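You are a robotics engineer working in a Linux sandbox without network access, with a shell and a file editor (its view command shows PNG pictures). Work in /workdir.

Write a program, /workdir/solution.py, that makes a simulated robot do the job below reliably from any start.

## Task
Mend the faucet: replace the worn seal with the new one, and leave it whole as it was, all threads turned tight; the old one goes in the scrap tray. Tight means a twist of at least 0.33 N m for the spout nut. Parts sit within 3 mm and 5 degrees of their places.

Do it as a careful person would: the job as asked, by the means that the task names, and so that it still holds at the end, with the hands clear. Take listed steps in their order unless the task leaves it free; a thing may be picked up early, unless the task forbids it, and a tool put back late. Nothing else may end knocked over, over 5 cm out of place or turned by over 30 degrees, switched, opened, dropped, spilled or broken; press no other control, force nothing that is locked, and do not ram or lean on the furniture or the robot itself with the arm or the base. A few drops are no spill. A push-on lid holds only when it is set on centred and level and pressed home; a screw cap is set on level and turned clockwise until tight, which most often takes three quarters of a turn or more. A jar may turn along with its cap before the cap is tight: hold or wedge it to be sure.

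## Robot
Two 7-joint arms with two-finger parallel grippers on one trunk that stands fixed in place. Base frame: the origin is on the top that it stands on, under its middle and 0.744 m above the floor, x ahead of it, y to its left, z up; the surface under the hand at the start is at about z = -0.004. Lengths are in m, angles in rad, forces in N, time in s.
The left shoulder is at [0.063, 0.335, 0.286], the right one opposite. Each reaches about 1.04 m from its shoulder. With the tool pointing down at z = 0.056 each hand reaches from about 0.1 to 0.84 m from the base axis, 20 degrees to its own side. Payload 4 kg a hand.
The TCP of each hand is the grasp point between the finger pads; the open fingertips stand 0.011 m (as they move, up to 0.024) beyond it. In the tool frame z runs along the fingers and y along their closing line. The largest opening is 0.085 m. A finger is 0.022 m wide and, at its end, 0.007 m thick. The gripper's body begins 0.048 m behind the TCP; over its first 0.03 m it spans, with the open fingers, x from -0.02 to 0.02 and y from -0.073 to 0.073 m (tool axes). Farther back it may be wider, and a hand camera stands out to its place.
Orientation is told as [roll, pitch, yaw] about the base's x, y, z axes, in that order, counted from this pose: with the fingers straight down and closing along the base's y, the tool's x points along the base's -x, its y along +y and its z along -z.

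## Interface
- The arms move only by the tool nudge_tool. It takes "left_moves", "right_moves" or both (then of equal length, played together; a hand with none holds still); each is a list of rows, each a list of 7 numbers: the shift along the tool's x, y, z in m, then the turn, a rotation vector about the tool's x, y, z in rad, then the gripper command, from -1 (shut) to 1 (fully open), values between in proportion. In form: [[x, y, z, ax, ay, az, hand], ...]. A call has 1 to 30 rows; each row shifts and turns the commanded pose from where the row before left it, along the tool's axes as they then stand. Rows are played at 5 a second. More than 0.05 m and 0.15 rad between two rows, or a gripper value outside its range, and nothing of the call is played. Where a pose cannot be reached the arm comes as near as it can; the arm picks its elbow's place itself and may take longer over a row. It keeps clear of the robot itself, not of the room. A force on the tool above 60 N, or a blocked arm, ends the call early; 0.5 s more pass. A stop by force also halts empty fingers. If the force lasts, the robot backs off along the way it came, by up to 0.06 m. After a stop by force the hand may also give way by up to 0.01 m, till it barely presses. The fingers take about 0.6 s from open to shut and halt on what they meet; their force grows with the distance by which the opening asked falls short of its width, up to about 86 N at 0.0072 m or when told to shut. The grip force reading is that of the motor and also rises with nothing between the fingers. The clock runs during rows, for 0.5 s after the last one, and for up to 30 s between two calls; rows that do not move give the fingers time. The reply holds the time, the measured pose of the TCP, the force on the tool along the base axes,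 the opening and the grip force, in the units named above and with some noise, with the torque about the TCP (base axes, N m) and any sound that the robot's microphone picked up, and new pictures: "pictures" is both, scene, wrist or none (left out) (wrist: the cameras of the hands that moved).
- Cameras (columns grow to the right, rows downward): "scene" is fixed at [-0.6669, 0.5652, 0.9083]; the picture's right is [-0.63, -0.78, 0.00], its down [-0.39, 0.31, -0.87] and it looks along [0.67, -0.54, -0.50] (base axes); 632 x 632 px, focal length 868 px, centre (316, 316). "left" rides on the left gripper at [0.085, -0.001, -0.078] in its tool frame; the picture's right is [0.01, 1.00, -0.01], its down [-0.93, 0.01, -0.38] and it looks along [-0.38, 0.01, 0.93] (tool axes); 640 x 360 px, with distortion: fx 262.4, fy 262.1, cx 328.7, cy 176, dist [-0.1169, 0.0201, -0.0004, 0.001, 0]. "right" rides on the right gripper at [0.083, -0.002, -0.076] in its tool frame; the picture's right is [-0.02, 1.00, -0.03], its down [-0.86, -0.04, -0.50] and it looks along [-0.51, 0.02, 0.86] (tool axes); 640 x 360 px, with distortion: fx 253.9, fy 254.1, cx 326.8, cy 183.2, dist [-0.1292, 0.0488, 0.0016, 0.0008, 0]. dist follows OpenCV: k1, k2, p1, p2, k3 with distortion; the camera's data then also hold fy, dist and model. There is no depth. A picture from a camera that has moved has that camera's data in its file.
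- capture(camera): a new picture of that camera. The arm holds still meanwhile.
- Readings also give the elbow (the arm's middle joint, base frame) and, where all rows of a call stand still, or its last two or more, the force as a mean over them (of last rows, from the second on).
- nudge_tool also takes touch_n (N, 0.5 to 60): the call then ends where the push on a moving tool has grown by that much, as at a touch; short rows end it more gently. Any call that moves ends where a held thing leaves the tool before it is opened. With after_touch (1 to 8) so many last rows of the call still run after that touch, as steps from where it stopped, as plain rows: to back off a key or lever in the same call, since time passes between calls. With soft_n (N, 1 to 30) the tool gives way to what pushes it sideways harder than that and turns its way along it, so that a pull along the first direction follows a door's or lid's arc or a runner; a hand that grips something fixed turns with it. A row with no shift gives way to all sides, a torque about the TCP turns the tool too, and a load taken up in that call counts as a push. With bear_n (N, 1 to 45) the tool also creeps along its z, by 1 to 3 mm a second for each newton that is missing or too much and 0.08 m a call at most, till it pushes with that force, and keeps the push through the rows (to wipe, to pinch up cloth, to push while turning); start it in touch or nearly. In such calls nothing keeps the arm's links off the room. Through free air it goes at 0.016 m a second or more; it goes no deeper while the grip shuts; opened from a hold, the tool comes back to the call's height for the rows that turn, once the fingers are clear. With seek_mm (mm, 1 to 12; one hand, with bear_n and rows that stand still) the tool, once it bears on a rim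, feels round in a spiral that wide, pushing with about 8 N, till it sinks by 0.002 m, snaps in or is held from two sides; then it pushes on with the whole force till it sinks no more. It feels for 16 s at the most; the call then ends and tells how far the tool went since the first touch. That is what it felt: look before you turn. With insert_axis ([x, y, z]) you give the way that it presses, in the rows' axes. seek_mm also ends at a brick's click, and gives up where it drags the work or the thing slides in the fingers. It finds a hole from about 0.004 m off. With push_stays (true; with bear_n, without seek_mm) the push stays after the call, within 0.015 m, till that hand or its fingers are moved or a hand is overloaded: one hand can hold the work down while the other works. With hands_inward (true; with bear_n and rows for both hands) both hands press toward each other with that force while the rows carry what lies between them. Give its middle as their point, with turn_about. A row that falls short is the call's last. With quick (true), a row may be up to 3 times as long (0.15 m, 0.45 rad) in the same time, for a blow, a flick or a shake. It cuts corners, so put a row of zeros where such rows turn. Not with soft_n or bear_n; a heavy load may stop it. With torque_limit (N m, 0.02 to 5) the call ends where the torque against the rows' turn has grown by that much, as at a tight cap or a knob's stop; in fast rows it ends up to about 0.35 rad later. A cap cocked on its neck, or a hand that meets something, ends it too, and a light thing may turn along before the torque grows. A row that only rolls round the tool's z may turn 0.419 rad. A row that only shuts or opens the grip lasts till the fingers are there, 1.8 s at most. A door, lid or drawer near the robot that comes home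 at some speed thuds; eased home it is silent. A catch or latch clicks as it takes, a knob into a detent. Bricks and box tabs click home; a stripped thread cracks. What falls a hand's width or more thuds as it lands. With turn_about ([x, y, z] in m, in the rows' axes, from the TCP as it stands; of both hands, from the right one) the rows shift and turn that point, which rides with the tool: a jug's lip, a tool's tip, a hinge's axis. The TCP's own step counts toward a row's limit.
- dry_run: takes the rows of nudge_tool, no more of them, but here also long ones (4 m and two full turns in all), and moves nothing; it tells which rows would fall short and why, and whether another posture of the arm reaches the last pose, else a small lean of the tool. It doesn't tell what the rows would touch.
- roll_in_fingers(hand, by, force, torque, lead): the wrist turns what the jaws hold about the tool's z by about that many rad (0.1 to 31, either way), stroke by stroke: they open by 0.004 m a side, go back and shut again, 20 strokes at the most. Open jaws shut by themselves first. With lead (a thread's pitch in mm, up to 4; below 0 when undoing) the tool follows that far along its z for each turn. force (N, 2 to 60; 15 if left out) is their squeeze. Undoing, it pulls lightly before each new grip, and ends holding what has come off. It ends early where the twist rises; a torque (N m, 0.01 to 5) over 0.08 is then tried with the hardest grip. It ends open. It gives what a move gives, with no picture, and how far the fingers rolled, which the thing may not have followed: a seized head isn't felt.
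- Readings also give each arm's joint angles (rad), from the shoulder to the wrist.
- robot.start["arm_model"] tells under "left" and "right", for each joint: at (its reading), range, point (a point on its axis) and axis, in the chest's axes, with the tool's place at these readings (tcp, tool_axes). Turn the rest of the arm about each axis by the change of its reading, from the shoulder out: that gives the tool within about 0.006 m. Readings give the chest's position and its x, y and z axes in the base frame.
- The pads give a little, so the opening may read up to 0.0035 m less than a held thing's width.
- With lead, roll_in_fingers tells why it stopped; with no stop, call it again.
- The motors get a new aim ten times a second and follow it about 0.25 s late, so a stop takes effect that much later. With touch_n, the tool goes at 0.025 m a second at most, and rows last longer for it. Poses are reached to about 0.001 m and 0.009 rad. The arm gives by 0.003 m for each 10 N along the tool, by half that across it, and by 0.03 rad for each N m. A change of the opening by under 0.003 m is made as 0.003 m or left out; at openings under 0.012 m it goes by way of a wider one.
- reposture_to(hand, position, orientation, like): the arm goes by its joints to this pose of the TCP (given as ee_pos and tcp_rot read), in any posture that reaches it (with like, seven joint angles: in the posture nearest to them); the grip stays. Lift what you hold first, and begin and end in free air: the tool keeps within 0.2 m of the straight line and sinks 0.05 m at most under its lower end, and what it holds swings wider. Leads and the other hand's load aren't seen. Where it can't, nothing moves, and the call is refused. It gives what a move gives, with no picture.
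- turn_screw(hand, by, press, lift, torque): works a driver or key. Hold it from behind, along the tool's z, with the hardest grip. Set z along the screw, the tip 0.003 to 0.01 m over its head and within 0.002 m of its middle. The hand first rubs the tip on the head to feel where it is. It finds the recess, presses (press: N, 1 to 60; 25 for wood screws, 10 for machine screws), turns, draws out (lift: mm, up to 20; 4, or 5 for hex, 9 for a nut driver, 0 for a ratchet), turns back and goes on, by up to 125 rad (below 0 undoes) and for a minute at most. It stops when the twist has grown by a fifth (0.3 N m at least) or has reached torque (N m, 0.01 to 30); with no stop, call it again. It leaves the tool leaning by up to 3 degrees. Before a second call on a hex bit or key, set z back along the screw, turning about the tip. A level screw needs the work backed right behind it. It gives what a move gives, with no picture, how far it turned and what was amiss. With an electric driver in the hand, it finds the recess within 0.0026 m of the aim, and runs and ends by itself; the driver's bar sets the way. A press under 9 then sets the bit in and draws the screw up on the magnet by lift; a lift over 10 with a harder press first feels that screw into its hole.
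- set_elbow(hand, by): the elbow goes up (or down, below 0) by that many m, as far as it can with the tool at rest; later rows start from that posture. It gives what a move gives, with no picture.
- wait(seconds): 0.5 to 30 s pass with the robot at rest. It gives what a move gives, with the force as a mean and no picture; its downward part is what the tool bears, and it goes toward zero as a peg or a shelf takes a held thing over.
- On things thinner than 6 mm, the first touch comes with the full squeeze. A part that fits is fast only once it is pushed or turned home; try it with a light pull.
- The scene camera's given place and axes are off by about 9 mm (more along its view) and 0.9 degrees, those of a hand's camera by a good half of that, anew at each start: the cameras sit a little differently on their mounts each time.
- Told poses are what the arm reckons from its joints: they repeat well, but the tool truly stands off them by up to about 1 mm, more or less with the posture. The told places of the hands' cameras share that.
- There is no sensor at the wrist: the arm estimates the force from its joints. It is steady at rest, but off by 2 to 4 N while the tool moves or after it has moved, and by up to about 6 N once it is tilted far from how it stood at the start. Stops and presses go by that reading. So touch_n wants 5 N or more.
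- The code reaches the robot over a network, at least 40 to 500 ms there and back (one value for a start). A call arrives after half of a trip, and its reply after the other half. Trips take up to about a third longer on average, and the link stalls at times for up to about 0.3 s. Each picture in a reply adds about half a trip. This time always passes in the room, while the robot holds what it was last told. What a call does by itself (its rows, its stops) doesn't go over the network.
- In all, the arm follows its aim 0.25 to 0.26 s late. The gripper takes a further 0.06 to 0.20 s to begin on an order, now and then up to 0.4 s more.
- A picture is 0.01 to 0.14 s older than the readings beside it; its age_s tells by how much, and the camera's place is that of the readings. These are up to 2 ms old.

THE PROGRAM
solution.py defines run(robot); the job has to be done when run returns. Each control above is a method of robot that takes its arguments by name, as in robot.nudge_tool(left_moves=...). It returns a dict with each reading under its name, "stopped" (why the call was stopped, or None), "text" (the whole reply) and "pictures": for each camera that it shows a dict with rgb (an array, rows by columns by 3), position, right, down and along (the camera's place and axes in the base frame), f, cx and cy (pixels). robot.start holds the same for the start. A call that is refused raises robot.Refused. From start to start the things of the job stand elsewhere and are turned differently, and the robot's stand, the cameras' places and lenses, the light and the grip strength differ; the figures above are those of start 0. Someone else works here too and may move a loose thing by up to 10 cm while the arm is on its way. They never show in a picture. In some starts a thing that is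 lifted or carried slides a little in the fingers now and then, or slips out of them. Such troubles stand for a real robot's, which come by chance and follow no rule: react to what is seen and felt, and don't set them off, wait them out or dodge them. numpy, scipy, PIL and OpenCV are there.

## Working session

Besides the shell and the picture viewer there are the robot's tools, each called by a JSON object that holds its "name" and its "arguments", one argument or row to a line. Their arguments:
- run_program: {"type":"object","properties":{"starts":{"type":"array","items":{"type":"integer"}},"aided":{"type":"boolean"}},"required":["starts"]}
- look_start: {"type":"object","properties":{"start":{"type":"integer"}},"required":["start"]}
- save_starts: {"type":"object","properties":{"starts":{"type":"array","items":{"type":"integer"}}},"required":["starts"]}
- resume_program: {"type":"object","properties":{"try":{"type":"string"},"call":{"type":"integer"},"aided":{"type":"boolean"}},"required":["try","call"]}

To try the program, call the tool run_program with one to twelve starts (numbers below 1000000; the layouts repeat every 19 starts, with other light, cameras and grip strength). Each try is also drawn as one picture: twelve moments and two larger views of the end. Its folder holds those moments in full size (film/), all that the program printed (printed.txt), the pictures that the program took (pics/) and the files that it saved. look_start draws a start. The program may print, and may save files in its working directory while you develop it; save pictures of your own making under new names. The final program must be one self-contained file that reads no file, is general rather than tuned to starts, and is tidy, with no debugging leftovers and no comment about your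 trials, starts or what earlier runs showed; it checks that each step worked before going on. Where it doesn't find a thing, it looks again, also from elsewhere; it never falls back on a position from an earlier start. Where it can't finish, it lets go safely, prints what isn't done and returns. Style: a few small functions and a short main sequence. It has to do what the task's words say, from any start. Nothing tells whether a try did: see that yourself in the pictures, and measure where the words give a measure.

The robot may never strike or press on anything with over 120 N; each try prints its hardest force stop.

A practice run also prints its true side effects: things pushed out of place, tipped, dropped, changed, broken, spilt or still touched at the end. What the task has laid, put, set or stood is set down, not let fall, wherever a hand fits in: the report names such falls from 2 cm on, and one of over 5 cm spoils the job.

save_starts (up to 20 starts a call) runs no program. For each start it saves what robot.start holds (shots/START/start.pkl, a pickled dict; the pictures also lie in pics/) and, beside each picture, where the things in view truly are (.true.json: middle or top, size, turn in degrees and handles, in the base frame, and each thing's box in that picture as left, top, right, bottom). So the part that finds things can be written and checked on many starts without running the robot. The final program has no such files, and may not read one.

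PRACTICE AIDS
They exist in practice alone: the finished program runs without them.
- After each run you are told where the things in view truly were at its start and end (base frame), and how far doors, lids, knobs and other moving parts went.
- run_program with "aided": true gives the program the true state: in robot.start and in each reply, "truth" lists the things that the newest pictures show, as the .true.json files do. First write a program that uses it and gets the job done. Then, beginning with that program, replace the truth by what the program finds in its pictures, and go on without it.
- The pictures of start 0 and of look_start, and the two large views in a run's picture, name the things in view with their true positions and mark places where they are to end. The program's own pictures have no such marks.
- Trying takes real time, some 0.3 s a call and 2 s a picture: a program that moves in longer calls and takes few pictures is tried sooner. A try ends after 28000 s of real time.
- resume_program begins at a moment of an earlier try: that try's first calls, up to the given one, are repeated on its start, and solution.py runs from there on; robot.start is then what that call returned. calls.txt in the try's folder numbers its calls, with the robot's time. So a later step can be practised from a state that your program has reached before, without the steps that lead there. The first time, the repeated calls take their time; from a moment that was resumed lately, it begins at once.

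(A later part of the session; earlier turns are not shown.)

```bash
cd /workdir && ls && wc -l src/*.py && cat src/p0_base.py src/p1_hand.py
```

```text
__pycache__
dev
old
pics
runs
shots
solution.py
src
start0
v
  125 src/p0_base.py
  158 src/p1_hand.py
   46 src/p2_view.py
   93 src/p3_find.py
   88 src/p4_room.py
   89 src/p5_parts.py
  899 src/p6_job.py
 1498 total
"""Mend the faucet: strip it, swap the worn seal for the new one and build it up again."""
from collections import namedtuple
from contextlib import suppress
from functools import partial

import cv2
import numpy as np
from scipy import ndimage, optimize, signal
from scipy.spatial.distance import cdist
from scipy.spatial.transform import Rotation

UP = np.array([0.0, 0.0, 1.0])
DOWN = np.diag([-1.0, 1.0, -1.0])
DEG = np.pi / 180
BENCH = np.array([0.35, -0.1, 0.0])
MEETING = np.array([0.48, 0.0, 0.38])
DOT_Z, TIPPED_DOT_Z = 0.1985, 0.0281
RED = 0.5
CELL = 0.01
HIGH = 0.37
OVER_STEM = 0.2
BORE = 0.053
LEAD = 0.0015 / (2 * np.pi)
TIGHT = 0.33
YAWS = np.arange(0, 360, 10) * DEG
UPPER_ARM, FOREARM, WRIST = 0.42, 0.314, 0.31
JOINTS_FROM = np.array([-2.6, -0.15, -3, 0.35, -2.8, 0.15, -2.85])
JOINTS_TO = np.array([2.6, 2.1, 3, 2.45, 2.8, 2.0, 2.85])
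HAND_BALLS = np.array([[0, 0.055, -0.05, 0.022], [0, -0.055, -0.05, 0.022], [0, 0.035, -0.08, 0.035], [0, -0.035, -0.08, 0.035],
                       [0, 0.04, -0.005, 0.014], [0, -0.04, -0.005, 0.014], [-0.04, 0, -0.08, 0.025], [0.08, 0, -0.085, 0.03],
                       [0.056, 0.025, -0.165, 0.027], [0.056, -0.025, -0.165, 0.027], *([0, 0, -z, 0.05] for z in (0.14, 0.2, 0.26, 0.31))])

# seat: the height of the part's underside on the faucet; force: the grip that it needs, 0 for rubber;
# hold: the middle of its underside in the tool's axes; rims: the radii of the edges of its top; blues: the range of its blue tint;
# pitch, turn: of the hand against the part; length: how far its rod stands out; lean: how that tips it on the bench.
Part = namedtuple('Part', 'name seat height width force hold rims blues pitch turn length lean', defaults=((-3, 3), 0, 0, 0, 0))
LEVER = Part('faucet lever', 0.175, 0.0235, 0.0317, 90, (0, 0, 0.0265), (0.004, 0.0122), length=0.08, lean=27 * DEG)
DOME = Part('trim dome', 0.154, 0.018, 0.0495, 90, (0, 0, 0.024), (0.0133, 0.0168), (-0.3, 0.3))
NUT = Part('spout nut', 0.139, 0.014, 0.048, 42, (0, 0, 0.0247), (0.0182, 0.0241), (-3, -0.3))
RING = Part('slip ring', 0.13, 0.009, 0.0524, 40, (0, 0, 0.0235), (0.0187, 0.0264), (-0.3, 0.2))
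SPOUT = Part('spout', 0.074, 0.056, 0.019, 200, (0.068, 0, 0.051), (0.0187, 0.025), length=0.16, lean=11 * DEG)
WORN_SEAL = Part('worn seal', 0.064, 0.01, 0.054, 0, (0.0098, 0, 0.0222), (0.0187, 0.0268), (-0.6, 0.2), -39 * DEG)
NEW_SEAL = WORN_SEAL._replace(name='new seal', blues=(0.12, 3))
SLAB = (0.07, 0.08, 0.055)

# Straight stretches, counted out and up from the lever's red dot (the last from the bench): their two ends and their radius.
TUBE = (0.045, -0.0895), (0.12, -0.0585), 0.0092
HANDLE = (0.028, 0.0015), (0.078, 0.014), 0.007
TIPPED_HANDLE = (0.0256, -0.0114), (0.0759, -0.0229), 0.007
TIPPED_TUBE = (0.04, 0.031), (0.12, 0.047), 0.0092

# The parts that can fall over. spans: places on the part (out, up) with half its extent there (out, across, up), in mm;
# lies: the ways in which it comes to rest, as rise, lean, roll and the hub's width; by_rod: the part when it is held by its rod.
Shape = namedtuple('Shape', 'spans lies by_rod')
SHAPES = {LEVER: Shape([(0, 12, 11, 11, 12), (0, 12, -11, 11, 12), (26, 23, 0, 7, 4), (50, 29, 0, 7, 4), (77, 35.5, 0, 7, 4)],
                       [(0.007, 27, 0, 0.0317), (0.016, 6, 90, 0.0245), (0.016, 6, -90, 0.0245), (0.026, -11, 180, 0.0317)],
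                       LEVER._replace(width=0.0165, hold=(0.055, 0, 0.04), lean=20 * DEG)),
          SPOUT: Shape([(0, 28, 18, 18, 28), (0, 28, -18, 18, 28), (45, 34, 0, 9, 10), (82, 49, 0, 9, 10), (120, 64, 0, 9, 10), (162, 37, 10, 0, 0)],
                       [(0.005, 11, 0, 0.05), (0.025, 5, 90, 0.056), (0.025, 5, -90, 0.056), (0.058, -7, 180, 0.05)], SPOUT)}


class Trouble(Exception):
    """A step that could not be done."""


class Astray(Trouble):
    """A part is not where it should be."""


class Misfit(Trouble):
    """A part could not go on as it was held, and has been laid aside."""


class Blocked(Trouble):
    """A hand has met something on its way."""


class OutOfReach(Trouble):
    """An arm cannot get to a pose from the posture that it is in."""


# ---------------------------------------------------------------- geometry

def heading(angle):
    return np.array([np.cos(angle), np.sin(angle), 0.0])


def bearing(v):
    return np.arctan2(v[..., 1], v[..., 0])


def wrap(angle):
    return (angle + np.pi) % (2 * np.pi) - np.pi


def at_height(p, z):
    return np.array([p[0], p[1], z])


def apart(a, b):
    """The level distance between places."""
    return np.linalg.norm((a - b)[..., :2], axis=-1)


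def attitude(yaw, pitch=0.0, roll=0.0):
    """Tool axes. The hand camera faces along yaw; a negative pitch lowers it."""
    return Rotation.from_euler('xyz', [roll, pitch, yaw]).as_matrix() @ DOWN


def angles(R):
    """Yaw, pitch and roll of the tool axes R."""
    return Rotation.from_matrix(R @ DOWN).as_euler('xyz')[::-1]


def turned(R, turn):
    return R @ Rotation.from_rotvec(turn).as_matrix()


def turn_between(R, S):
    return Rotation.from_matrix(R.T @ S).as_rotvec()


def fingertip(gap):
    """How far the fingertips stand beyond the TCP at this opening."""
    return 0.011 + 0.05715 * (np.sqrt(1 - (gap / 0.1143 - 0.094) ** 2) - 0.759)


# ---------------------------------------------------------------- arms

class Hand:
    """One arm: its readings, its commanded pose (p, R) and its moves."""

    def __init__(self, robot, name, readings):
        self.robot, self.name, self.readings = robot, name, readings
        self.side = 1 if name == 'left' else -1
        self.shoulder = np.array([0.06, 0.33 * self.side, 0.286])
        self.aside = np.array([0.36, 0.48 * self.side, 0.45]), attitude(-self.side * 90 * DEG, 10 * DEG)
        self.opening = 0.085
        self.mount = np.zeros(6)
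        self.strength = self.bench = self.load = None
        self.heard = ''
        self.p, self.R = self.measured()

    def read(self, key):
        return np.array(self.readings[f'{self.name}_{key}'])

    def measured(self):
        return self.read('ee_pos'), attitude(*self.read('tcp_rot')[::-1])

    def note(self, reply):
        self.readings.update(reply)
        self.heard = reply.get('heard') or self.heard

    def look(self):
        return View(self, self.robot.capture(camera=self.name)['pictures'][self.name])

    def joints(self, p, R):
        """The joint angles that give a pose with the elbow straight up."""
        mirror = np.diag([1, -self.side, 1])
        wrist = (p - WRIST * R[:, 2] - self.shoulder) @ mirror
        bend = np.arccos(np.clip(((wrist ** 2).sum(-1) - UPPER_ARM ** 2 - FOREARM ** 2) / (2 * UPPER_ARM * FOREARM), -1, 1))
        lean = np.arctan2(apart(wrist, 0), wrist[..., 2]) - np.arctan2(np.sin(bend), UPPER_ARM / FOREARM + np.cos(bend))
        rest = mirror @ R.T @ mirror @ Rotation.from_euler('yz', np.transpose([lean + bend, bearing(wrist)])).as_matrix()
        return np.transpose([bearing(wrist), lean, 0 * lean, bend, -bearing(rest[..., 2, :]), np.arccos(rest[..., 2, 2]), bearing(rest[..., 2])])

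    def ease(self, p, R):
        """How far a pose keeps the joints from their ends and the wrist from the other arm, in rad; below 0 it is out of reach."""
        q = self.joints(p, R)
        from_other_arm = apart(p - WRIST * R[:, 2], self.shoulder * [1, -1, 1])
        return np.minimum(np.minimum(q - JOINTS_FROM, JOINTS_TO - q).min(-1), 5 * (from_other_arm - 0.16))

    def route(self, p, R, height):
        """Poses up to a height, round the arm's base and down to a pose; the hand winds the way that its last joint can go."""
        def coordinates(p, R):
            wrist = p - WRIST * R[:, 2] - self.shoulder
            return np.array([np.hypot(*wrist[:2]), bearing(wrist), p[2], *angles(R)])

        def pose(u):
            R = attitude(*u[3:])
            return at_height(self.shoulder + u[0] * heading(u[1]) + WRIST * R[:, 2], u[2]), R

        a, b = coordinates(self.p, self.R), coordinates(p, R)
        b[3] = a[3] + wrap(b[3] - a[3])
        corners = np.array([a, *([min(u[0], 0.59), u[1], max(u[2], height), u[3], 0, 0] for u in (a, b) if height), b])
        way = np.concatenate(np.linspace(corners[:-1], corners[1:], 9, axis=1))
        twist = np.unwrap([self.read('joint angles')[6], *(self.joints(*pose(u))[6] for u in way)])[-1]
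        corners[len(corners) // 2:, 3] += self.side * (twist - wrap(twist))
        poses = []
        for a, b in zip(corners, corners[1:]):
            length = 8 * np.linalg.norm(np.diff([pose(u)[0] for u in np.linspace(a, b, 9)], axis=0), axis=1).max()
            count = 1 + int(max(length / 0.04, np.abs(b[3:] - a[3:]).sum() / 0.145))
            poses += [pose(u) for u in np.linspace(a, b, count + 1)[1:]] + [pose(b)]
        return poses

    def straight(self, p, step):
        count = 1 + int(np.linalg.norm(p - self.p) / step)
        return [(q, self.R) for q in np.linspace(self.p, p, count + 1)[1:]]

    def play(self, poses, **options):
        """Goes through closely spaced poses; gives the reason if the robot stopped early."""
        for first in range(0, len(poses), 30):
            rows = []
            for p, R in poses[first:first + 30]:
                row = np.round([*(self.R.T @ (p - self.p)), *turn_between(self.R, R), self.opening / 0.0425 - 1], 4)
                self.p, self.R = self.p + self.R @ row[:3], turned(self.R, row[3:6])
                rows.append(row.tolist())
            self.note(self.robot.nudge_tool(**{self.name + '_moves': rows}, **options))
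            stop = self.readings['stopped'] or next((key for key in self.readings if 'out of reach' in key), None)
            if stop:
                p, R = self.measured()
                self.p, self.R = (at_height(self.p, p[2]), self.R) if "row's line" in stop else (p, R)
                return stop
        return None

    def fly(self, poses, **options):
        """A move through free air, after which the measured pose corrects the commanded one."""
        if stop := self.play(poses, **options):
            raise (Astray if 'left the tool' in stop else OutOfReach if 'out of reach' in stop else Blocked)(stop)
        p, R = self.measured()
        self.p, self.R = self.p + 0.3 * (p - self.p), turned(self.R, 0.1 * turn_between(self.R, R))

    def follow_route(self, p, R, height, warily):
        poses = self.route(p, R, height)
        free = max(k for k, (q, _) in enumerate(poses, 1) if q[2] > 0.3 or not warily)
        self.fly(poses[:free])
        if poses[free:]:
            self.fly(poses[free:], touch_n=14)

    def travel(self, p, R, height=HIGH, warily=False):
        """Goes to a pose; an arm that falls short on the way, or whose wrist is folded backwards, is unwound first."""
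        with suppress(OutOfReach):
            if not height or self.read('joint angles')[5] > 0.12:
                return self.follow_route(p, R, height, warily)
        with suppress(OutOfReach):
            self.line(at_height(self.p, HIGH), 0.03)
        self.swing_aside()
        self.follow_route(p, R, HIGH, warily)

    def line(self, p, step=0.015, **options):
        self.fly(self.straight(p, step), **options)

    def sink(self, z, force=7, step=0.003, slack=0.025):
        """Goes down towards a height until the push has grown by that force; gives how far over it the hand came to rest."""
        for extra in 0, 1, 3, 5, 7:  # the arm's own friction can pass for a touch
            stop = self.play(self.straight(at_height(self.p, z), step), touch_n=force + extra)
            short = self.measured()[0][2] - z
            if short < slack:
                break
        if not stop and short > 0.0015:
            self.play([(self.p + short * UP, self.R)])
        return short

    def helix(self, angle, p):
        """Poses that turn clockwise about the fingers on the way to a place."""
        shares = np.linspace(0, 1, 2 + int(abs(angle) / 0.4))[1:]
        return [(self.p + share * (p - self.p), turned(self.R, share * angle * UP)) for share in shares]

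    def jaws(self, opening):
        self.opening = float(np.clip(opening, 0, 0.085))
        if self.play([(self.p, self.R)] * 3):
            self.play([(self.p, self.R)] * 3)
        return self.read('finger_gap')

    def swing(self, p, R):
        """Goes by the joints to a pose high up, into the posture that all routes start from; tells whether there was a way."""
        try:
            self.note(self.robot.reposture_to(hand=self.name, position=p.tolist(), orientation=angles(R)[::-1].tolist(),
                                              like=self.joints(p, R).tolist()))
        except self.robot.Refused:
            return False
        self.p, self.R = self.measured()
        return True

    def swing_aside(self):
        if not self.swing(*self.aside):
            self.follow_route(*self.aside, HIGH, False)

    def park(self):
        """Takes the hand and the elbow out of the other arm's way."""
        self.travel(*self.aside)
        if self.side * self.read('elbow')[1] < 0.29:
            self.swing(*self.aside)
```

```bash
cd /workdir && cat src/p2_view.py src/p3_find.py
```

```text
# ---------------------------------------------------------------- pictures

class View:
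    """A hand camera's picture and where it was taken from."""

    def __init__(self, hand, picture):
        self.hand, self.rgb = hand, picture['rgb'].astype(np.float32)
        self.focal = np.array([picture['f'], picture.get('fy', picture['f'])])
        self.middle = np.array([picture['cx'], picture['cy']])
        self.lens = picture.get('dist', np.zeros(5))
        self.told = np.array(picture['position']), np.column_stack([picture[k] for k in ('right', 'down', 'along')])

    def camera(self):
        place, axes = self.told
        return place + axes @ self.hand.mount[:3], axes @ Rotation.from_rotvec(self.hand.mount[3:]).as_matrix()

    def project(self, points):
        """Pixels of points; far outside the picture for points that the lens does not take in."""
        place, axes = self.camera()
        x, y, z = np.moveaxis((points - place) @ axes, -1, 0)
        x, y = x / np.maximum(z, 1e-4), y / np.maximum(z, 1e-4)
        k1, k2, p1, p2, k3 = self.lens
        r2 = x * x + y * y
        gain = 1 + r2 * (k1 + r2 * (k2 + r2 * k3)) + 2 * (p1 * y + p2 * x)
        pixels = np.stack([x * gain + p2 * r2, y * gain + p1 * r2], -1) * self.focal + self.middle
        seen = (r2 < 6) & (1 + r2 * (3 * k1 + r2 * (5 * k2 + 7 * r2 * k3)) > 0.2)
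        return np.where(seen[..., None], pixels, -9999)

    def sample(self, points, image=None):
        """The picture's values at a grid of points, NaN outside the picture."""
        pixels = self.project(points).astype(np.float32)
        return cv2.remap(self.rgb if image is None else image, pixels, None, cv2.INTER_LINEAR, borderValue=[np.nan] * 4)


def level_grid(centre, half, step):
    """A square of points round centre; the first index runs along x, the second along y."""
    ticks = np.arange(-round(half / step), round(half / step) + 1) * step
    return centre + np.stack([*np.meshgrid(ticks, ticks, indexing='ij'), np.zeros((len(ticks),) * 2)], -1)


def tint(rgb):
    """Log ratios of red and of blue to green, which shading hardly changes."""
    logs = np.log(rgb + 8)
    return logs[..., ::2] - logs[..., 1:2]


def disc(outer, inner=-1.0):
    """A round or ring-shaped mask, radii in cells."""
    ticks = np.arange(-int(outer), int(outer) + 1)
    radius = np.hypot(ticks, ticks[:, None])
    return ((radius <= outer) & (radius > inner)).astype(np.uint8)


def blur(image, cells):
    return cv2.GaussianBlur(image, (0, 0), cells)


def peak(score):
    return np.unravel_index(np.nanargmax(score), score.shape)


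def best_places(grid, votes):
    for _ in range(3):
        place = grid[peak(votes)]
        yield place
        votes[apart(grid, place) < 0.05] = 0


# ---------------------------------------------------------------- finding the faucet

def dot_likeness(view, grid, step):
    """How much each point of a level grid looks like the lever's red dot on its grey hub."""
    red, blue = np.moveaxis(np.nan_to_num(tint(view.sample(grid))), -1, 0)
    coloured = blur(np.maximum(red, np.abs(blue) - 0.1), 0.0015 / step)
    return blur(red, 0.0015 / step) - cv2.dilate(coloured, disc(0.009 / step, 0.007 / step))


def dot_candidates(views):
    """Places where most pictures agree on a red dot at the lever's height, best first."""
    grid = level_grid(at_height(BENCH, 0.192), 0.5, 0.0015)
    votes = sum(blur(cv2.dilate(dot_likeness(v, grid, 0.0015).clip(0.1, 0.4) - 0.1, disc(10)), 5) for v in views)
    return best_places(grid, votes)


def red_dot(view, near, reach):
    """Where a picture shows the red dot, level with a point and within reach of it, or None."""
    grid = level_grid(near, reach + 0.01, 0.0005)
    likeness = dot_likeness(view, grid, 0.0005) * (apart(grid, near) < reach)
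    if likeness.max() < 0.15:
        return None
    centre = grid[peak(likeness)]
    for _ in range(2):
        patch = level_grid(centre, 0.007, 0.00025)
        rgb = view.sample(patch)
        red = rgb[..., 0] - rgb[..., 1]
        red -= np.median(red[disc(28, 23) > 0])
        weight = (red / np.median(red[disc(28, 8) < disc(28)]) - 0.2).clip(0, 0.6) * disc(28)
        if not weight.sum() > 0:
            return None
        centre = np.tensordot(weight, patch) / weight.sum()
    return centre


def calibrate(views, dot, reach):
    """Fits the dot's place and the cameras' true seats on the hands; gives the dot and the views that agree."""
    seen = [(view, view.project(place)) for view in views if (place := red_dot(view, dot, reach)) is not None]
    hands = list(dict.fromkeys(view.hand for view in views))

    def misses(x):
        for hand, mount in zip(hands, x[3:].reshape(-1, 6)):
            hand.mount = mount * ([0.004] * 3 + [0.007] * 3)
        return [(view.project(dot + 0.02 * x[:3]) - pixel) / 0.5 for view, pixel in seen]

    fit = optimize.least_squares(lambda x: np.concatenate([np.arcsinh(np.ravel(misses(x)) / 2) * 2, x]), np.zeros(3 + 6 * len(hands)))
    return dot + 0.02 * fit.x[:3], [view for (view, _), miss in zip(seen, misses(fit.x)) if np.linalg.norm(miss) < 5]


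def rod_likeness(view, roots, ends, radius):
    """How clearly the picture shows both sides of each of some straight rods."""
    line = roots[:, None] + (ends - roots)[:, None] * np.linspace(0, 1, 24)[:, None]
    across = np.cross((ends - roots)[:, None], line - view.camera()[0])
    across /= np.linalg.norm(across, axis=-1, keepdims=True)
    sides = []
    for side in across, -across:
        step = view.sample(line + (radius + 0.001) * side) - view.sample(line + (radius - 0.001) * side)
        sides.append(np.linalg.norm(step.reshape(len(line), 3, 8, 3).mean(2), axis=-1))
    return np.nan_to_num((sides[0] * sides[1]) ** 0.25).mean(1)


def rod_bearing(views, dot, rod, scale=0.97):
    """The direction in which the lever or the spout leaves the faucet's axis."""
    (near, low), (far, high), radius = rod
    bearings = np.arange(0, 360, 0.25) * DEG
    out = np.array([heading(b) for b in bearings])
    roots, ends = (dot + scale * (r * out + z * UP) for r, z in ((near, low), (far, high)))
    score = ndimage.gaussian_filter1d(sum(rod_likeness(v, roots, ends, scale * radius) for v in views), 4, mode='wrap')
    return bearings[score.argmax()]
```

```bash
cd /workdir && cat src/p4_room.py src/p5_parts.py
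```

```text
# ---------------------------------------------------------------- free space

def bench_colour(views):
    """The commonest warm colour in one camera's pictures of the bench."""
    rgb = np.concatenate([v.sample(level_grid(0.7 * BENCH, 0.3, 0.006), blur(v.rgb, 1.5)).reshape(-1, 3) for v in views])
    rgb = rgb[np.isfinite(rgb[:, 0])]
    tints = tint(rgb)
    counts, reds, blues = np.histogram2d(*tints[tints @ [1, -1] > 0.12].T, bins=120, range=[[-0.6, 0.6], [-0.9, 0.3]])
    i, j = peak(blur(counts, 2))
    rgb = rgb[np.linalg.norm(tints - [reds[i], blues[j]], axis=1) < 0.06]
    return np.median(rgb / (rgb[:, 1:2] + 1), axis=0) * (np.median(rgb[:, 1]) + 1)


def bare_bench(view):
    """1 where the picture shows a wide, smooth stretch of the bench's colour."""
    smooth = blur(view.rgb, 1.2)
    light = np.log((smooth[..., 1] + 8) / (view.hand.bench[1] + 8))
    alike = (np.linalg.norm(tint(smooth) - tint(view.hand.bench), axis=-1) < 0.1) & (np.abs(light + 0.1) < 0.7)
    even = cv2.morphologyEx(light, cv2.MORPH_GRADIENT, disc(2)) < 0.2
    _, labels, stats, _ = cv2.connectedComponentsWithStats(cv2.erode((alike & even).astype(np.uint8), disc(1.5)))
    return ((labels > 0) & (stats[labels, cv2.CC_STAT_AREA] > 5000)).astype(np.float32)


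def bare_behind(views, grid):
    """For each picture, 1 where it shows the bare bench behind the points of a grid."""
    return np.array([view.sample(grid, bare_bench(view)) for view in views])


class Room:
    """What is in the way: the bulk that no line of sight to the bench has cut through, and known things as round-topped posts."""

    def __init__(self, views, known):
        self.cells = np.stack(np.mgrid[-0.3:1.0:CELL, -0.9:0.9:CELL, 0:0.305:CELL], -1)
        self.known = known(self.cells)
        self.seen_through = np.zeros(self.known.shape, int)
        self.posts = {}
        floors = self.carve(views)
        agreed = (floors > 0.9).sum(0) >= np.maximum(3, 0.4 * np.isfinite(floors).sum(0))
        self.bare = ndimage.distance_transform_edt(agreed) * CELL

    def carve(self, views):
        """Clears the lines of sight of some pictures, and what has nothing under it; gives what each shows of the bare bench."""
        floors = []
        for view in views:
            bare = view.sample(self.cells.reshape(len(self.cells), -1, 3), bare_bench(view)).reshape(self.known.shape)
            self.seen_through += bare > 0.9
            floors.append(bare[..., 0])
        pillars = np.logical_and.accumulate(self.seen_through < 3, 2)  # glass or a beige side can pass for the bench in a picture or two
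        borne = pillars | (self.seen_through == 0)
        for level in range(1, borne.shape[2]):
            below = borne[..., level - 1]
            borne[..., level] &= below if level % 2 else ndimage.binary_dilation(below)
        borne &= self.seen_through == 0
        self.bulk = borne | pillars & np.logical_or.accumulate(borne[..., ::-1], 2)[..., ::-1]
        self.measure()
        return np.array(floors)

    def measure(self):
        solid = self.bulk | self.known
        self.space = (ndimage.distance_transform_edt(~solid) - ndimage.distance_transform_edt(solid)) * CELL

    def clear_above(self, place, radius):
        clear = (apart(self.cells, place) < radius) & (self.cells[..., 2] > place[2])
        self.bulk[clear], self.seen_through[clear] = False, 3
        self.measure()

    def reserve(self, place, radius):
        self.bare = np.minimum(self.bare, apart(self.cells[..., 0, :], place) - radius)

    def bare_round(self, places):
        """How far the bench is bare round each place."""
        bare = ndimage.map_coordinates(self.bare, ((places - self.cells[0, 0, 0]) / CELL).T[:2], order=1)
        return np.minimum(bare, self.gaps(places))

    def gaps(self, points, ignoring=()):
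        """How much room there is round each point."""
        flat = points.reshape(-1, 3)
        room = ndimage.map_coordinates(self.space, ((flat - self.cells[0, 0, 0]) / CELL).T, order=1, mode='nearest')
        over = flat[:, 2] - self.cells[0, 0, -1, 2]
        room = np.where(over > 0, np.hypot(room.clip(0), over), room)
        for name, (tops, radii) in self.posts.items():
            if name not in ignoring:
                tops = np.array(tops)
                distance = np.hypot(cdist(flat[:, :2], tops[:, :2]), (flat[:, 2:] - tops[:, 2]).clip(0))
                room = np.minimum(room, (distance - radii).min(1))
        return room.reshape(points.shape[:-1])


# ---------------------------------------------------------------- finding loose things

def mean_over(image, mask):
    return cv2.filter2D(image, -1, mask / mask.sum())


def rim_likeness(rgb, step, rims):
    """How clearly each point of a picture on a level grid is the middle of round edges with these radii."""
    along_x, along_y = np.gradient(blur(np.log(rgb + 20), 0.0005 / step), step, axis=(0, 1))
    edges = np.nan_to_num(((along_x + 1j * along_y) ** 2).sum(-1))
    edges /= np.abs(edges) ** 0.75 + 1
    spokes = level_grid(0, 0.03, step) @ [1, 1j, 0]
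    bands = [np.exp(-((np.abs(spokes) - radius) / 0.001) ** 2) for radius in rims]
    fits = [signal.fftconvolve(edges, band / band.sum() * np.exp(-2j * np.angle(spokes)), 'same').real.clip(0) for band in bands]
    return np.prod(fits, axis=0) ** (1 / len(rims)) / 25


def ring_likeness(rgb, step, rims, blues):
    """The likeness of two rims that have the right colour between them."""
    blue = mean_over(np.nan_to_num(tint(rgb)[..., 1]), disc(rims[1] / step, rims[0] / step))
    return rim_likeness(rgb, step, rims) * (blues[0] < blue) * (blue < blues[1])


def edge_on_likeness(view, middles, axis, radius, thickness):
    """How clearly a picture shows the opposite sides of a disc that stands on its edge, for each of some middles."""
    turns = np.arange(0, 360, 22.5)[:, None] * DEG
    spokes, sights = np.cos(turns) * np.cross(axis, UP) + np.sin(turns) * UP, middles[:, None] - view.camera()[0]
    out = np.cross(np.cross(axis, spokes), sights) * np.copysign(1, sights @ axis)[..., None]
    out /= np.linalg.norm(out, axis=-1, keepdims=True)
    outline = middles[:, None] + radius * spokes + np.sign(out @ axis)[..., None] * thickness / 2 * axis
    light = np.log(blur(view.rgb, 0.6) + 20)
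    inner, outer, beyond = (view.sample(outline + reach * out, light) for reach in (-0.003, 0.003, 0.007))
    steps = np.linalg.norm(inner - outer, axis=-1) - 1.5 * np.linalg.norm(outer - beyond, axis=-1)
    return np.sqrt((steps / 0.15).clip(0, 1).reshape(len(middles), 2, -1).min(1)).mean(1)


def red_rectangles(view):
    """Middles and long directions of the tray-sized red patches in a picture."""
    grid = level_grid(BENCH + 0.015 * UP, 0.66, 0.003)
    mask = cv2.morphologyEx((tint(view.sample(grid))[..., 0] > RED).astype(np.uint8), cv2.MORPH_CLOSE, disc(2))
    for contour in cv2.findContours(mask, cv2.RETR_EXTERNAL, cv2.CHAIN_APPROX_SIMPLE)[0]:
        (column, row), sides, angle = cv2.minAreaRect(contour)
        short, long = 0.003 * np.sort(sides)
        if 0.06 < short < 0.115 and 0.08 < long < 0.14 and cv2.contourArea(cv2.convexHull(contour)) > 0.84 * np.prod(sides):
            yield grid[round(row), round(column)], (90 * (sides[0] > sides[1]) - angle) * DEG


def find_tray(views):
    """The middle and long direction of the red rectangle that most pictures agree on, or None."""
    seen = np.array([[*place, angle] for view in views for place, angle in red_rectangles(view)])
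    if not len(seen):
        return None
    seen = seen[max(cdist(seen[:, :2], seen[:, :2]) < 0.015, key=sum)]
    return np.median(seen[:, :3], axis=0), np.angle(np.exp(2j * seen[:, 3]).sum()) / 2


def blue_rings(views):
    """Places where most pictures agree on a blue ring on the bench, best first."""
    grid = level_grid(BENCH + 0.004 * UP, 0.66, 0.002)
    votes = 0
    for view in views:
        blue = (tint(view.sample(grid)) @ [-1, 1] > 0.45).astype(np.float32)
        hole, band, round_it = (mean_over(blue, mask) for mask in (disc(5), disc(13, 9), disc(20, 17)))
        votes += cv2.dilate((band - hole - round_it).clip(0) ** 2, disc(3))
    return best_places(grid, blur(votes, 2))


def greyness(view):
    """1 where a picture is as colourless as chrome, 0 where it is as warm as the bench."""
    warm = tint(view.hand.bench) @ [1, -1]
    return ((warm - tint(view.rgb) @ [1, -1]) / max(warm, 0.2)).clip(0, 1).astype(np.float32)


def outline_fits(views, grid, middles, halves):
    """For each yaw, likely places of a chrome part and how clearly both ends of all its spans show there. Span 3 is on its rod."""
    greys = [(view, greyness(view)) for view in views]
    rods = sum(cv2.morphologyEx(np.nan_to_num(v.sample(grid + middles[3] * UP, grey)), cv2.MORPH_TOPHAT, disc(7)) for v, grey in greys)
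    spots = grid.reshape(-1, 3)[np.argsort(blur(rods, 1), None)[-2500:]]
    beyond = halves * (0.15 + 0.002 / apart(halves, 0)[:, None])
    probes = np.concatenate([middles + end * (halves + outside * beyond) for outside in (-1, 1) for end in (-1, 1)])
    for yaw in np.arange(0, 360, 4) * DEG:
        turn = attitude(yaw) @ DOWN
        places = spots - at_height(turn @ middles[3], 0)
        seen = np.nan_to_num([v.sample(places[:, None] + probes @ turn.T, grey) for v, grey in greys])
        inside, outside = np.moveaxis(seen.reshape(len(views), len(places), 2, 2, -1), 2, 0)
        without_best_view = np.sort((inside - outside).clip(0).min(2), axis=0)[:-1]
        yield yaw, places, np.exp(np.log(without_best_view.mean(0) + 0.03).mean(1))
```

```bash
cd /workdir && sed -n 1,450p src/p6_job.py
```

```text
# ---------------------------------------------------------------- getting to know the site

class Site:
    """What is known of the bench and the faucet, and which hand does what."""

    def __init__(self, robot):
        readings = dict(robot.start)
        self.hand, self.helper = self.hands = [Hand(robot, name, readings) for name in ('right', 'left')]
        self.views = [View(hand, robot.start['pictures'][hand.name]) for hand in self.hands]
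        self.places = {}  # of the parts that lie about, by name: the place and the yaws at which it can be taken
        self.yaws = {}  # of the hand for each part on the faucet
        self.searched, self.tried = [], []  # places round which, and at which, a missing part has been looked for
        self.strokes = 0  # through which the nut stayed on its thread
        self.skew = 0  # by which the lever turns as it is pressed on
        self.room = self.foot = self.facing = self.scale = None

    def on_axis(self, height):
        return self.foot + self.scale * height * UP

    def in_slab(self, points):
        return (np.abs((points - self.foot) @ attitude(self.facing)) < SLAB).all(-1)

    def note_place(self, part, place, yaw=0.0):
        self.places[part.name] = place, [yaw] if part.length else YAWS
        self.room.posts[part.name] = np.linspace(place, place + 0.65 * part.length * heading(yaw), 3), 0.03

    def forget_place(self, part):
        self.places.pop(part.name, None)
        self.room.posts.pop(part.name, None)

    def note_spout(self):
        """Notes that the spout stands out from the faucet."""
        self.room.posts[SPOUT.name] = [self.foot + out * heading(self.yaws[SPOUT]) + 0.12 * UP for out in (0.06, 0.11, 0.15)], 0.035

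    def untried(self, part, places):
        """Tells for each place whether a missing part may be there."""
        off_others = [apart(places, top) > 0.03 for name in self.places if name != part.name for top in self.room.posts[name][0]]
        off_tried = [np.linalg.norm(places - place, axis=-1) > 0.012 for place in self.tried]
        return np.all([apart(places, self.foot) > 0.012, *off_others, *off_tried], axis=0)

    def end_search(self):
        self.searched, self.tried = [], []

    def margin(self, hand, p, R, ignoring=()):
        """How far a hand keeps from things and from its joints' ends at one or many places."""
        ease = np.minimum(hand.ease(p, R), hand.ease(p + 0.14 * UP, R))
        gap = (self.room.gaps(p[..., None, :] + HAND_BALLS[:, :3] @ R.T, ignoring) - HAND_BALLS[:, 3]).min(-1)
        return np.minimum(gap, np.where(ease > 0, 0.15 * ease, ease - 1)) + 0.005 * ease

    def roomiest(self, hand, poses, ignoring=()):
        return max(poses, key=lambda pose: self.margin(hand, *pose, ignoring))

    def access(self, hand, part, places, yaws):
        """The margin of the best grasp of a part at one or many places."""
        return np.max([self.margin(hand, *grasp(part, places, yaw, part.lean), [part.name]) for yaw in yaws], axis=0)

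    def free_spot(self, hand, part, later=()):
        """A bare place near the faucet, and the yaws there, at which a hand can lay a part and later hands can take it."""
        spots = self.room.cells[self.room.bare > 0.04, 0] + self.foot[2] * UP
        if not len(spots):
            raise Trouble('no bare place was found on the bench')
        choices, scores = YAWS[:, None] if part.length else [YAWS], []
        for yaws in choices:
            margins = [self.room.bare_round(spots + out * heading(yaws[0])) - 0.04 for out in np.arange(0, part.length + 0.01, 0.04)]
            margins += [self.access(*use, spots, yaws) for use in [(hand, part), *later]]
            scores.append(np.min(margins, axis=0).clip(max=0.035) - 0.04 * apart(spots, self.foot))
        choice, spot = peak(np.array(scores))
        return spots[spot], choices[choice]

    def make_way(self, hand):
        """Sends the other hand aside."""
        for other in self.hands:
            if other is not hand and apart(other.p, other.aside[0]) > 0.01:
                other.park()


def grasp(part, place, yaw, lean=0.0):
    """The hand's pose when it holds a part that rests at a place, level or tipped."""
    R = attitude(yaw + part.turn, part.pitch + lean)
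    return place + abs(np.sin(lean)) * part.width / 2 * UP - R @ part.hold, R


def descend(site, hand, poses, height, ignoring=()):
    """Feels its way down to a height over the roomiest of some poses, and gives its place; a hand that meets something turns away."""
    while poses:
        p, R = site.roomiest(hand, poses, ignoring)
        with suppress(Blocked):
            hand.travel(p + height * UP, R, warily=True)
            return p
        poses = [(q, S) for q, S in poses if np.linalg.norm(turn_between(R, S)) > 1 and site.margin(hand, q, S, ignoring) > -0.01]
    raise Blocked('something is in the way')


def survey(site):
    """Pictures of the bench from both hands, and a try of how hard they grip."""
    for hand in site.hands:
        hand.jaws(0)
        hand.strength = np.clip(hand.read('finger_force'), 35, 90)
        hand.jaws(0.02)
        hand.swing_aside()
        site.views.append(hand.look())
    for hand in site.hands:
        for x, y, z in (0.55, 0.22, 0.42), (0.24, 0.12, 0.45):
            hand.travel(np.array([x, y * hand.side, z]), attitude(-hand.side * 90 * DEG), None)
            site.views.append(hand.look())
        hand.travel(*hand.aside, None)
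        hand.bench = bench_colour([view for view in site.views if view.hand is hand])


def look_round(hand, place):
    """Pictures of the bench round a place, from high up and from all sides."""
    views = []
    for yaw in bearing(place - hand.shoulder) + np.linspace(-135, 135, 4) * DEG:
        out = place - 0.08 * heading(yaw) - hand.shoulder
        p = hand.shoulder + np.clip(apart(out, 0), 0.33, 0.5) * heading(np.clip(bearing(out), -1.2, 1.2))
        hand.travel(at_height(p, HIGH), attitude(yaw + bearing(p - hand.shoulder) - bearing(place - hand.shoulder)))
        views.append(hand.look())
    return views


def circle(site, hand, dot):
    """Close pictures of the faucet's top from all round."""
    site.make_way(hand)
    stances = [(0, (0.05, -0.07, 0.09)), (25, (0, 0.05, 0.14)), (-25, (0.03, 0, 0.1)),
               (0, (0.03, 0.08, 0.08)), (25, (0, 0, 0.09)), (0, (0.01, 0, 0.06))]
    views = []
    for k, turn in enumerate(np.linspace(-130, 130, 6) * DEG):
        for pitch, offset in stances[k:] + stances[:k]:
            R = attitude(bearing(hand.shoulder - dot) - hand.side * turn, pitch * DEG)
            if hand.ease(dot - R @ offset, R) > 0.05:
                hand.travel(dot - R @ offset, R, None if views else HIGH)
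                views.append(hand.look())
                break
    return views


def find_faucet(site):
    """Finds the red dot on the faucet's axis and the ways that lever and spout point; the hand on the spout's side helps."""
    for dot in dot_candidates(site.views):
        dot, _ = calibrate(site.views, dot, 0.03)
        close = circle(site, site.helper, dot) + circle(site, site.hand, dot)
        site.views += close
        dot, agreeing = calibrate(site.views, dot, 0.02)
        if sum(view in agreeing for view in close) > len(close) / 2:
            site.facing, spout = rod_bearing(site.views, dot, HANDLE), rod_bearing(site.views, dot, TUBE)
            site.yaws = {LEVER: site.facing, SPOUT: spout}
            site.helper, site.hand = sorted(site.hands, key=lambda hand: abs(wrap(bearing(hand.shoulder - dot) - spout)))
            return dot
    raise Trouble('the faucet was not found')


def map_bench(site, dot):
    """Finds the new seal and maps what stands on the bench."""
    site.make_way(site.hand)
    site.views += look_round(site.hand, next(blue_rings(site.views)))
    seal, foot = at_height(next(blue_rings(site.views)), 0), at_height(dot, 0)
    site.foot = foot
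    site.room = room = Room(site.views, site.in_slab)
    lever, spout = heading(site.facing), heading(site.yaws[SPOUT])
    for out in 0, 0.04 * lever, 0.06 * spout, 0.12 * spout:
        room.clear_above(foot + out + 0.045 * UP, 0.075)
    room.posts['arms'] = [at_height(hand.shoulder, 0.6) for hand in site.hands], 0.07
    room.posts['column'] = [foot + 0.17 * UP], 0.035
    room.posts[LEVER.name] = [foot + 0.06 * lever + 0.19 * UP], 0.03
    site.note_spout()
    room.clear_above(seal - CELL * UP, 0.04)
    site.note_place(NEW_SEAL, seal)


def feel_bench(site, dot):
    """Feels the bench's height, which with the dot's height tells the faucet's size."""
    hand = site.hand
    site.make_way(hand)
    spot, yaws = site.free_spot(hand, RING)
    descend(site, hand, [grasp(RING, spot, yaw) for yaw in yaws], 0.035)
    site.foot[2] = min(hand.sink(0, force, 0.002, 0.04) for force in (7, 9)) - fingertip(hand.read('finger_gap'))
    site.scale = (dot[2] - site.foot[2]) / DOT_Z
    site.places[NEW_SEAL.name][0][2] = site.foot[2]
    if abs(site.foot[2]) > 0.02:
        raise Trouble('the bench was not felt where it was seen')


# ---------------------------------------------------------------- looking for parts

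def likeness(site, view, part, grid, step):
    """How much each point of a grid on the bench looks like the place under a part's top."""
    if part is LEVER:
        top = grid + site.scale * TIPPED_DOT_Z * UP
        glare = cv2.erode((np.nan_to_num(view.sample(top)).min(-1) - 160) / 60, disc(0.006 / step)).clip(0, 1)  # it pales the dot
        return (3 + 24 * glare) * dot_likeness(view, top, step).clip(0)
    gain = 1.8 if part.name == WORN_SEAL.name else 1  # it is as dull as the bench
    return gain * ring_likeness(view.sample(grid + site.scale * part.height * UP), step, site.scale * np.array(part.rims), part.blues)


def spot_of(site, part):
    """The place on the bench under the middle of a part's top."""
    place, yaws = site.places[part.name]
    return place + site.scale * part.height * np.sin(part.lean) * heading(yaws[0])


def sight(site, view, part):
    """Tells whether a close picture shows a part where it should lie, and notes its exact place."""
    spot, yaw = spot_of(site, part), site.places[part.name][1][0]
    grid = level_grid(spot, 0.05, 0.0005)
    score = likeness(site, view, part, grid, 0.0005) * (apart(grid, spot) < 0.02)
    best = peak(blur(score, 2))
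    if score[best] < 0.43 or apart(grid[best], spot) > 0.016:
        return False
    if part is LEVER:
        yaw = rod_bearing([view], grid[best] + site.scale * TIPPED_DOT_Z * UP, TIPPED_HANDLE)
    elif part is SPOUT:
        yaw = rod_bearing([view], grid[best], TIPPED_TUBE)
    site.note_place(part, grid[best] - site.scale * part.height * np.sin(part.lean) * heading(yaw), yaw)
    return True


def look_again(site, hand, place):
    """A picture with the hand at a place, from another side than the last one."""
    descend(site, hand, [(place, attitude(angles(hand.R)[0] + turn)) for turn in YAWS[9:28]], 0)
    return hand.look()


def lying(part, lie):
    """Where a fallen part's underside is, from the bench under its hub, and its axes."""
    axes = attitude(0, lie[1] * DEG, lie[2] * DEG) @ DOWN
    return at_height(-axes[:, 2] * part.height / 2, lie[0]), axes


def fallen_pose(site, views, part, centre, reach, upright=False):
    """How well the pictures show the lever or the spout within reach of a place, and its place, yaw and lie."""
    fits, spans, grid = [], np.array(SHAPES[part].spans) / 1000, level_grid(centre, 0.1 + 0.6 * reach, 0.002)
    for lie in SHAPES[part].lies[:1 if upright else None]:
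        origin, axes = lying(part, lie)
        middles, halves = origin + spans[:, :2] @ axes.T[::2], spans[:, 2:] @ axes.T * [1, 1, 0]
        for yaw, places, scores in outline_fits(views, grid, site.scale * middles, site.scale * halves):
            scores *= site.untried(part, places) * ~site.in_slab(places) * (1 - (apart(places, centre) / reach) ** 2)
            fits.append((scores.max(), places[scores.argmax()], yaw, lie))
    return max(fits, key=lambda fit: fit[0])


def look_over(site, place):
    """Pictures round a place from the free hand that is best placed for it."""
    hand = min((hand for hand in site.hands if not hand.load), key=lambda hand: abs(apart(hand.shoulder, place) - 0.42))
    site.make_way(hand)
    site.room.carve(views := look_round(hand, place))
    return views


def likeliest_top(site, views, part):
    """The place on the bench or the slab over which most pictures show a part's top, and whether they show it clearly."""
    grid = level_grid(at_height(BENCH, site.foot[2]), 0.66, 0.0015)
    grid[site.in_slab(grid), 2] += site.scale * SLAB[2]
    votes = np.array([cv2.dilate(likeness(site, view, part, grid, 0.0015).clip(0, 1), disc(2)) ** 2 for view in views])
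    votes = blur((votes.sum(0) - 0.8 * votes.max(0)) * site.untried(part, grid), 1)
    return grid[peak(votes)], votes.max() > 0.55


def standing_pose(site, views, part, centre):
    """How well the pictures show a round part on its edge where nothing stood at first, and its middle and yaw."""
    radius, thickness = site.scale * part.width / 2, site.scale * min(part.height, 0.014)
    grid = level_grid(at_height(centre, site.foot[2] + radius), 0.3, 0.002)
    top, foot = grid + 0.85 * radius * UP, grid - radius * UP
    was_bare = sum(np.nansum(bare_behind(site.views, level), 0).clip(0, 6) for level in (top, foot)) / 12
    covered = np.nansum(1 - 3 * bare_behind(views, top), 0).clip(0, 3) / 3
    new = np.ravel(blur(was_bare * covered, 1) * site.untried(part, grid))
    newest = np.argsort(new)[-3000:]
    middles = grid.reshape(-1, 3)[newest]
    seen = [[edge_on_likeness(view, middles, heading(yaw), radius, thickness) for view in views] for yaw in YAWS[:18]]
    scores = np.sort(np.nan_to_num(seen, nan=0.3), 1)[:, 1:].mean(1) * new[newest] ** 0.25
    yaw, middle = peak(scores)
    return scores.max(), middles[middle], YAWS[yaw]


def search(site, part):
    """Pictures of where a missing part may be, farther afield each time, and the place that they are taken round."""
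    lost_at, count = (site.searched or site.places.get(part.name, [site.foot]))[0], len(site.searched)
    site.searched.append(centre := lost_at + 0.14 * np.sqrt(count % 7) * heading(2.4 * count))
    return look_over(site, centre), centre


def find_fallen(site, part):
    """The place, yaw and lie of the lever or the spout: the first that is clearly seen, else the best of several looks."""
    fits = []
    for _ in range(7):
        views, centre = search(site, part)
        top, clear = likeliest_top(site, views, part)
        views = look_over(site, near := top if clear else fallen_pose(site, views, part, centre, 0.45)[1])
        top, clear = likeliest_top(site, views, part)
        score, *pose = fallen_pose(site, views, part, top if clear else near, 0.04, clear and part is LEVER)
        if score > (0.14 if clear else 0.25):
            site.end_search()
            return pose
        site.tried.append(pose[0])
        fits.append((score, pose))
    score, pose = max(fits, key=lambda fit: fit[0])
    if score < 0.12:
        raise Trouble(f'the {part.name} was not found')
    return pose


# ---------------------------------------------------------------- taking parts

def straddle(site, hand, part, p, spare=0.02):
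    """Lowers the open fingers round a part; tells whether they got all the way down."""
    hand.jaws(site.scale * part.width + spare)
    hand.line(at_height(p, min(hand.p[2], p[2] + 0.03)))
    return hand.sink(p[2], 10, 0.004, 0.003) < 0.004


def check_hold(site, hand, part):
    if hand.read('finger_force') < 1.5 or part.force and abs(hand.read('finger_gap') - site.scale * part.width) > 0.004:
        raise Astray(f'the {part.name} is not in the fingers')


def grip(site, hand, part):
    hand.jaws(site.scale * part.width - (0.0085 * part.force / hand.strength or 0.01))
    check_hold(site, hand, part)
    hand.load = part


def cradle(hand, gap, detour):
    """Sets the fingers to a gap at which a seal is held, yet slides on the column; they need a run-up for each try."""
    for _ in range(5):
        if abs(hand.jaws(gap) - gap) < 0.00055:
            return
        hand.jaws(gap + detour)
    hand.jaws(gap)


def tamp(site, hand, seal, p):
    """Pushes a seal down onto its seat with the fingertips, which also tells that it is there."""
    hand.jaws(0.83 * site.scale * seal.width)
    short = hand.sink(p[2] - 0.003, 7, 0.005, 0.018)
    hand.line(hand.p + 0.005 * UP)
    if not 0.005 < short < 0.018:
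        raise Astray(f'the {seal.name} is not on its seat')


def over_faucet(site, hand, part):
    """Brings the hand over the faucet's stem; gives its place when the part is on its seat."""
    if part not in site.yaws:
        poses = [grasp(part, site.on_axis(part.seat), yaw) for yaw in YAWS]
        site.yaws[part] = angles(site.roomiest(hand, poses, ['column', SPOUT.name, NEW_SEAL.name])[1])[0]
    hand.travel(*grasp(part, site.on_axis(OVER_STEM + 0.035), site.yaws[part]))
    return grasp(part, site.on_axis(part.seat), site.yaws[part])[0]


def comes_along(hand, tug, slack):
    """Tugs at what is held and tells whether it follows."""
    start, before = hand.p, hand.measured()[0]
    hand.play(hand.straight(start + tug * UP, 0.004))
    free = hand.measured()[0][2] - before[2] > tug - slack
    if not free:
        hand.play([(start, hand.R)])
    return free


def lift_off(site, hand, part):
    """Draws a held part up over the stem. The robot may take a light hold for a loss, so the check comes at the top."""
    start, top = hand.p, grasp(part, site.on_axis(OVER_STEM + 0.005), 0)[0][2]
    for z, step in (min(start[2] + 0.024, top), 0.004), (top, 0.007), (top, 0.007):
        with suppress(Astray):
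            hand.line(at_height(start, z), step)
    grip(site, hand, part)


def grip_seal(site, hand, seal, p):
    """Pinches the seal on its seat, which tells its middle and its width, and then holds it lightly."""
    tamp(site, hand, seal, p)
    straddle(site, hand, seal, p, 0.01)
    before, across = hand.read('ee_pos'), hand.R[:, 1]
    pinched = hand.jaws(0.89 * site.scale * seal.width)
    hand.play([(hand.p + 0.8 * (hand.read('ee_pos') - before) @ across * across, hand.R)])
    hand.jaws(pinched + 0.007)
    cradle(hand, pinched + 0.00075, 0.007)
    hand.load = seal


def pull_off(site, hand, part):
    """Takes a pushed-on or loose part off the faucet; a lever that sits too tight is taken by its rod, where the pads hold better."""
    p = over_faucet(site, hand, part)
    if part.force:
        straddle(site, hand, part, p, 0.05 if part is SPOUT else 0.018)
        grip(site, hand, part)
    else:
        grip_seal(site, hand, part, p)
    if part is LEVER and not comes_along(hand, 0.024, 0.005):
        let_go(site, hand, part, 0.03)
        site.yaws[SHAPES[part].by_rod] = site.yaws[part]
        pull_off(site, hand, SHAPES[part].by_rod)
    else:
        lift_off(site, hand, part)


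def hover(site, hand, part):
    """Brings the open hand over a part that lies about; gives its place for the grasp."""
    place, yaws = site.places[part.name]
    if site.access(hand, part, place, yaws) > -0.04:
        with suppress(Trouble):
            return descend(site, hand, [grasp(part, place, yaw, part.lean) for yaw in yaws], 0.06, [part.name])
    raise Astray(f'the {part.name} is out of reach')


def pick_up(site, hand, part):
    """Picks a part up after a close look, from a second side if the first does not show it."""
    hand.jaws(0.085)
    site.tried.append(spot := spot_of(site, part))
    hover(site, hand, part)
    if not sight(site, hand.look(), part):
        if not sight(site, look_again(site, hand, spot + 0.13 * UP), part):
            raise Astray(f'the {part.name} was not found')
        hover(site, hand, part)
    site.end_search()
    place, yaws = site.places[part.name]
    p, R = grasp(part, place, yaws[0] if part.length else angles(hand.R)[0], part.lean)
    hand.travel(p + 0.04 * UP, R, None)
    if not straddle(site, hand, part, p):
        raise Astray(f'the {part.name} is not between the fingers')
    grip(site, hand, part)
    hand.line(hand.p + 0.04 * UP)


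def slanted(part, pitch, turn):
    """The part as it is held round its middle, with the hand at another slant."""
    depth = max(part.hold[2], 0.0232)
    return part._replace(pitch=pitch, turn=turn, lean=0, hold=(-0.66 * depth * np.sin(pitch), 0, depth))


def slants(part):
    return [slanted(part, pitch * DEG, turn) for pitch in (0, -18, 18, -35, 35) for turn in ((0, np.pi) if part.length else [0])]


def best_hold(site, holds):
    """The free hand and the hold with which a part that lies about is best got at."""
    uses = [(hand, hold) for hold in holds for hand in site.hands if not hand.load]
    return max(uses, key=lambda use: min(site.access(*use, *site.places[holds[0].name]), 0.015))


def lay_out(site, hand, part):
    """Moves a round part into the open, unless this hand can get at it."""
    (arm, hold), where = best_hold(site, slants(part)), site.places[part.name]
    if site.access(hand, part, *where) < min(0.004, site.access(arm, hold, *where)):
        move(site, arm, hold, partial(lay_aside, later=[(hand, part)]))
        site.make_way(hand)


def keep_room(site, hand, part):
    """Keeps other parts from being laid where the hand will be when it picks this one up."""
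```

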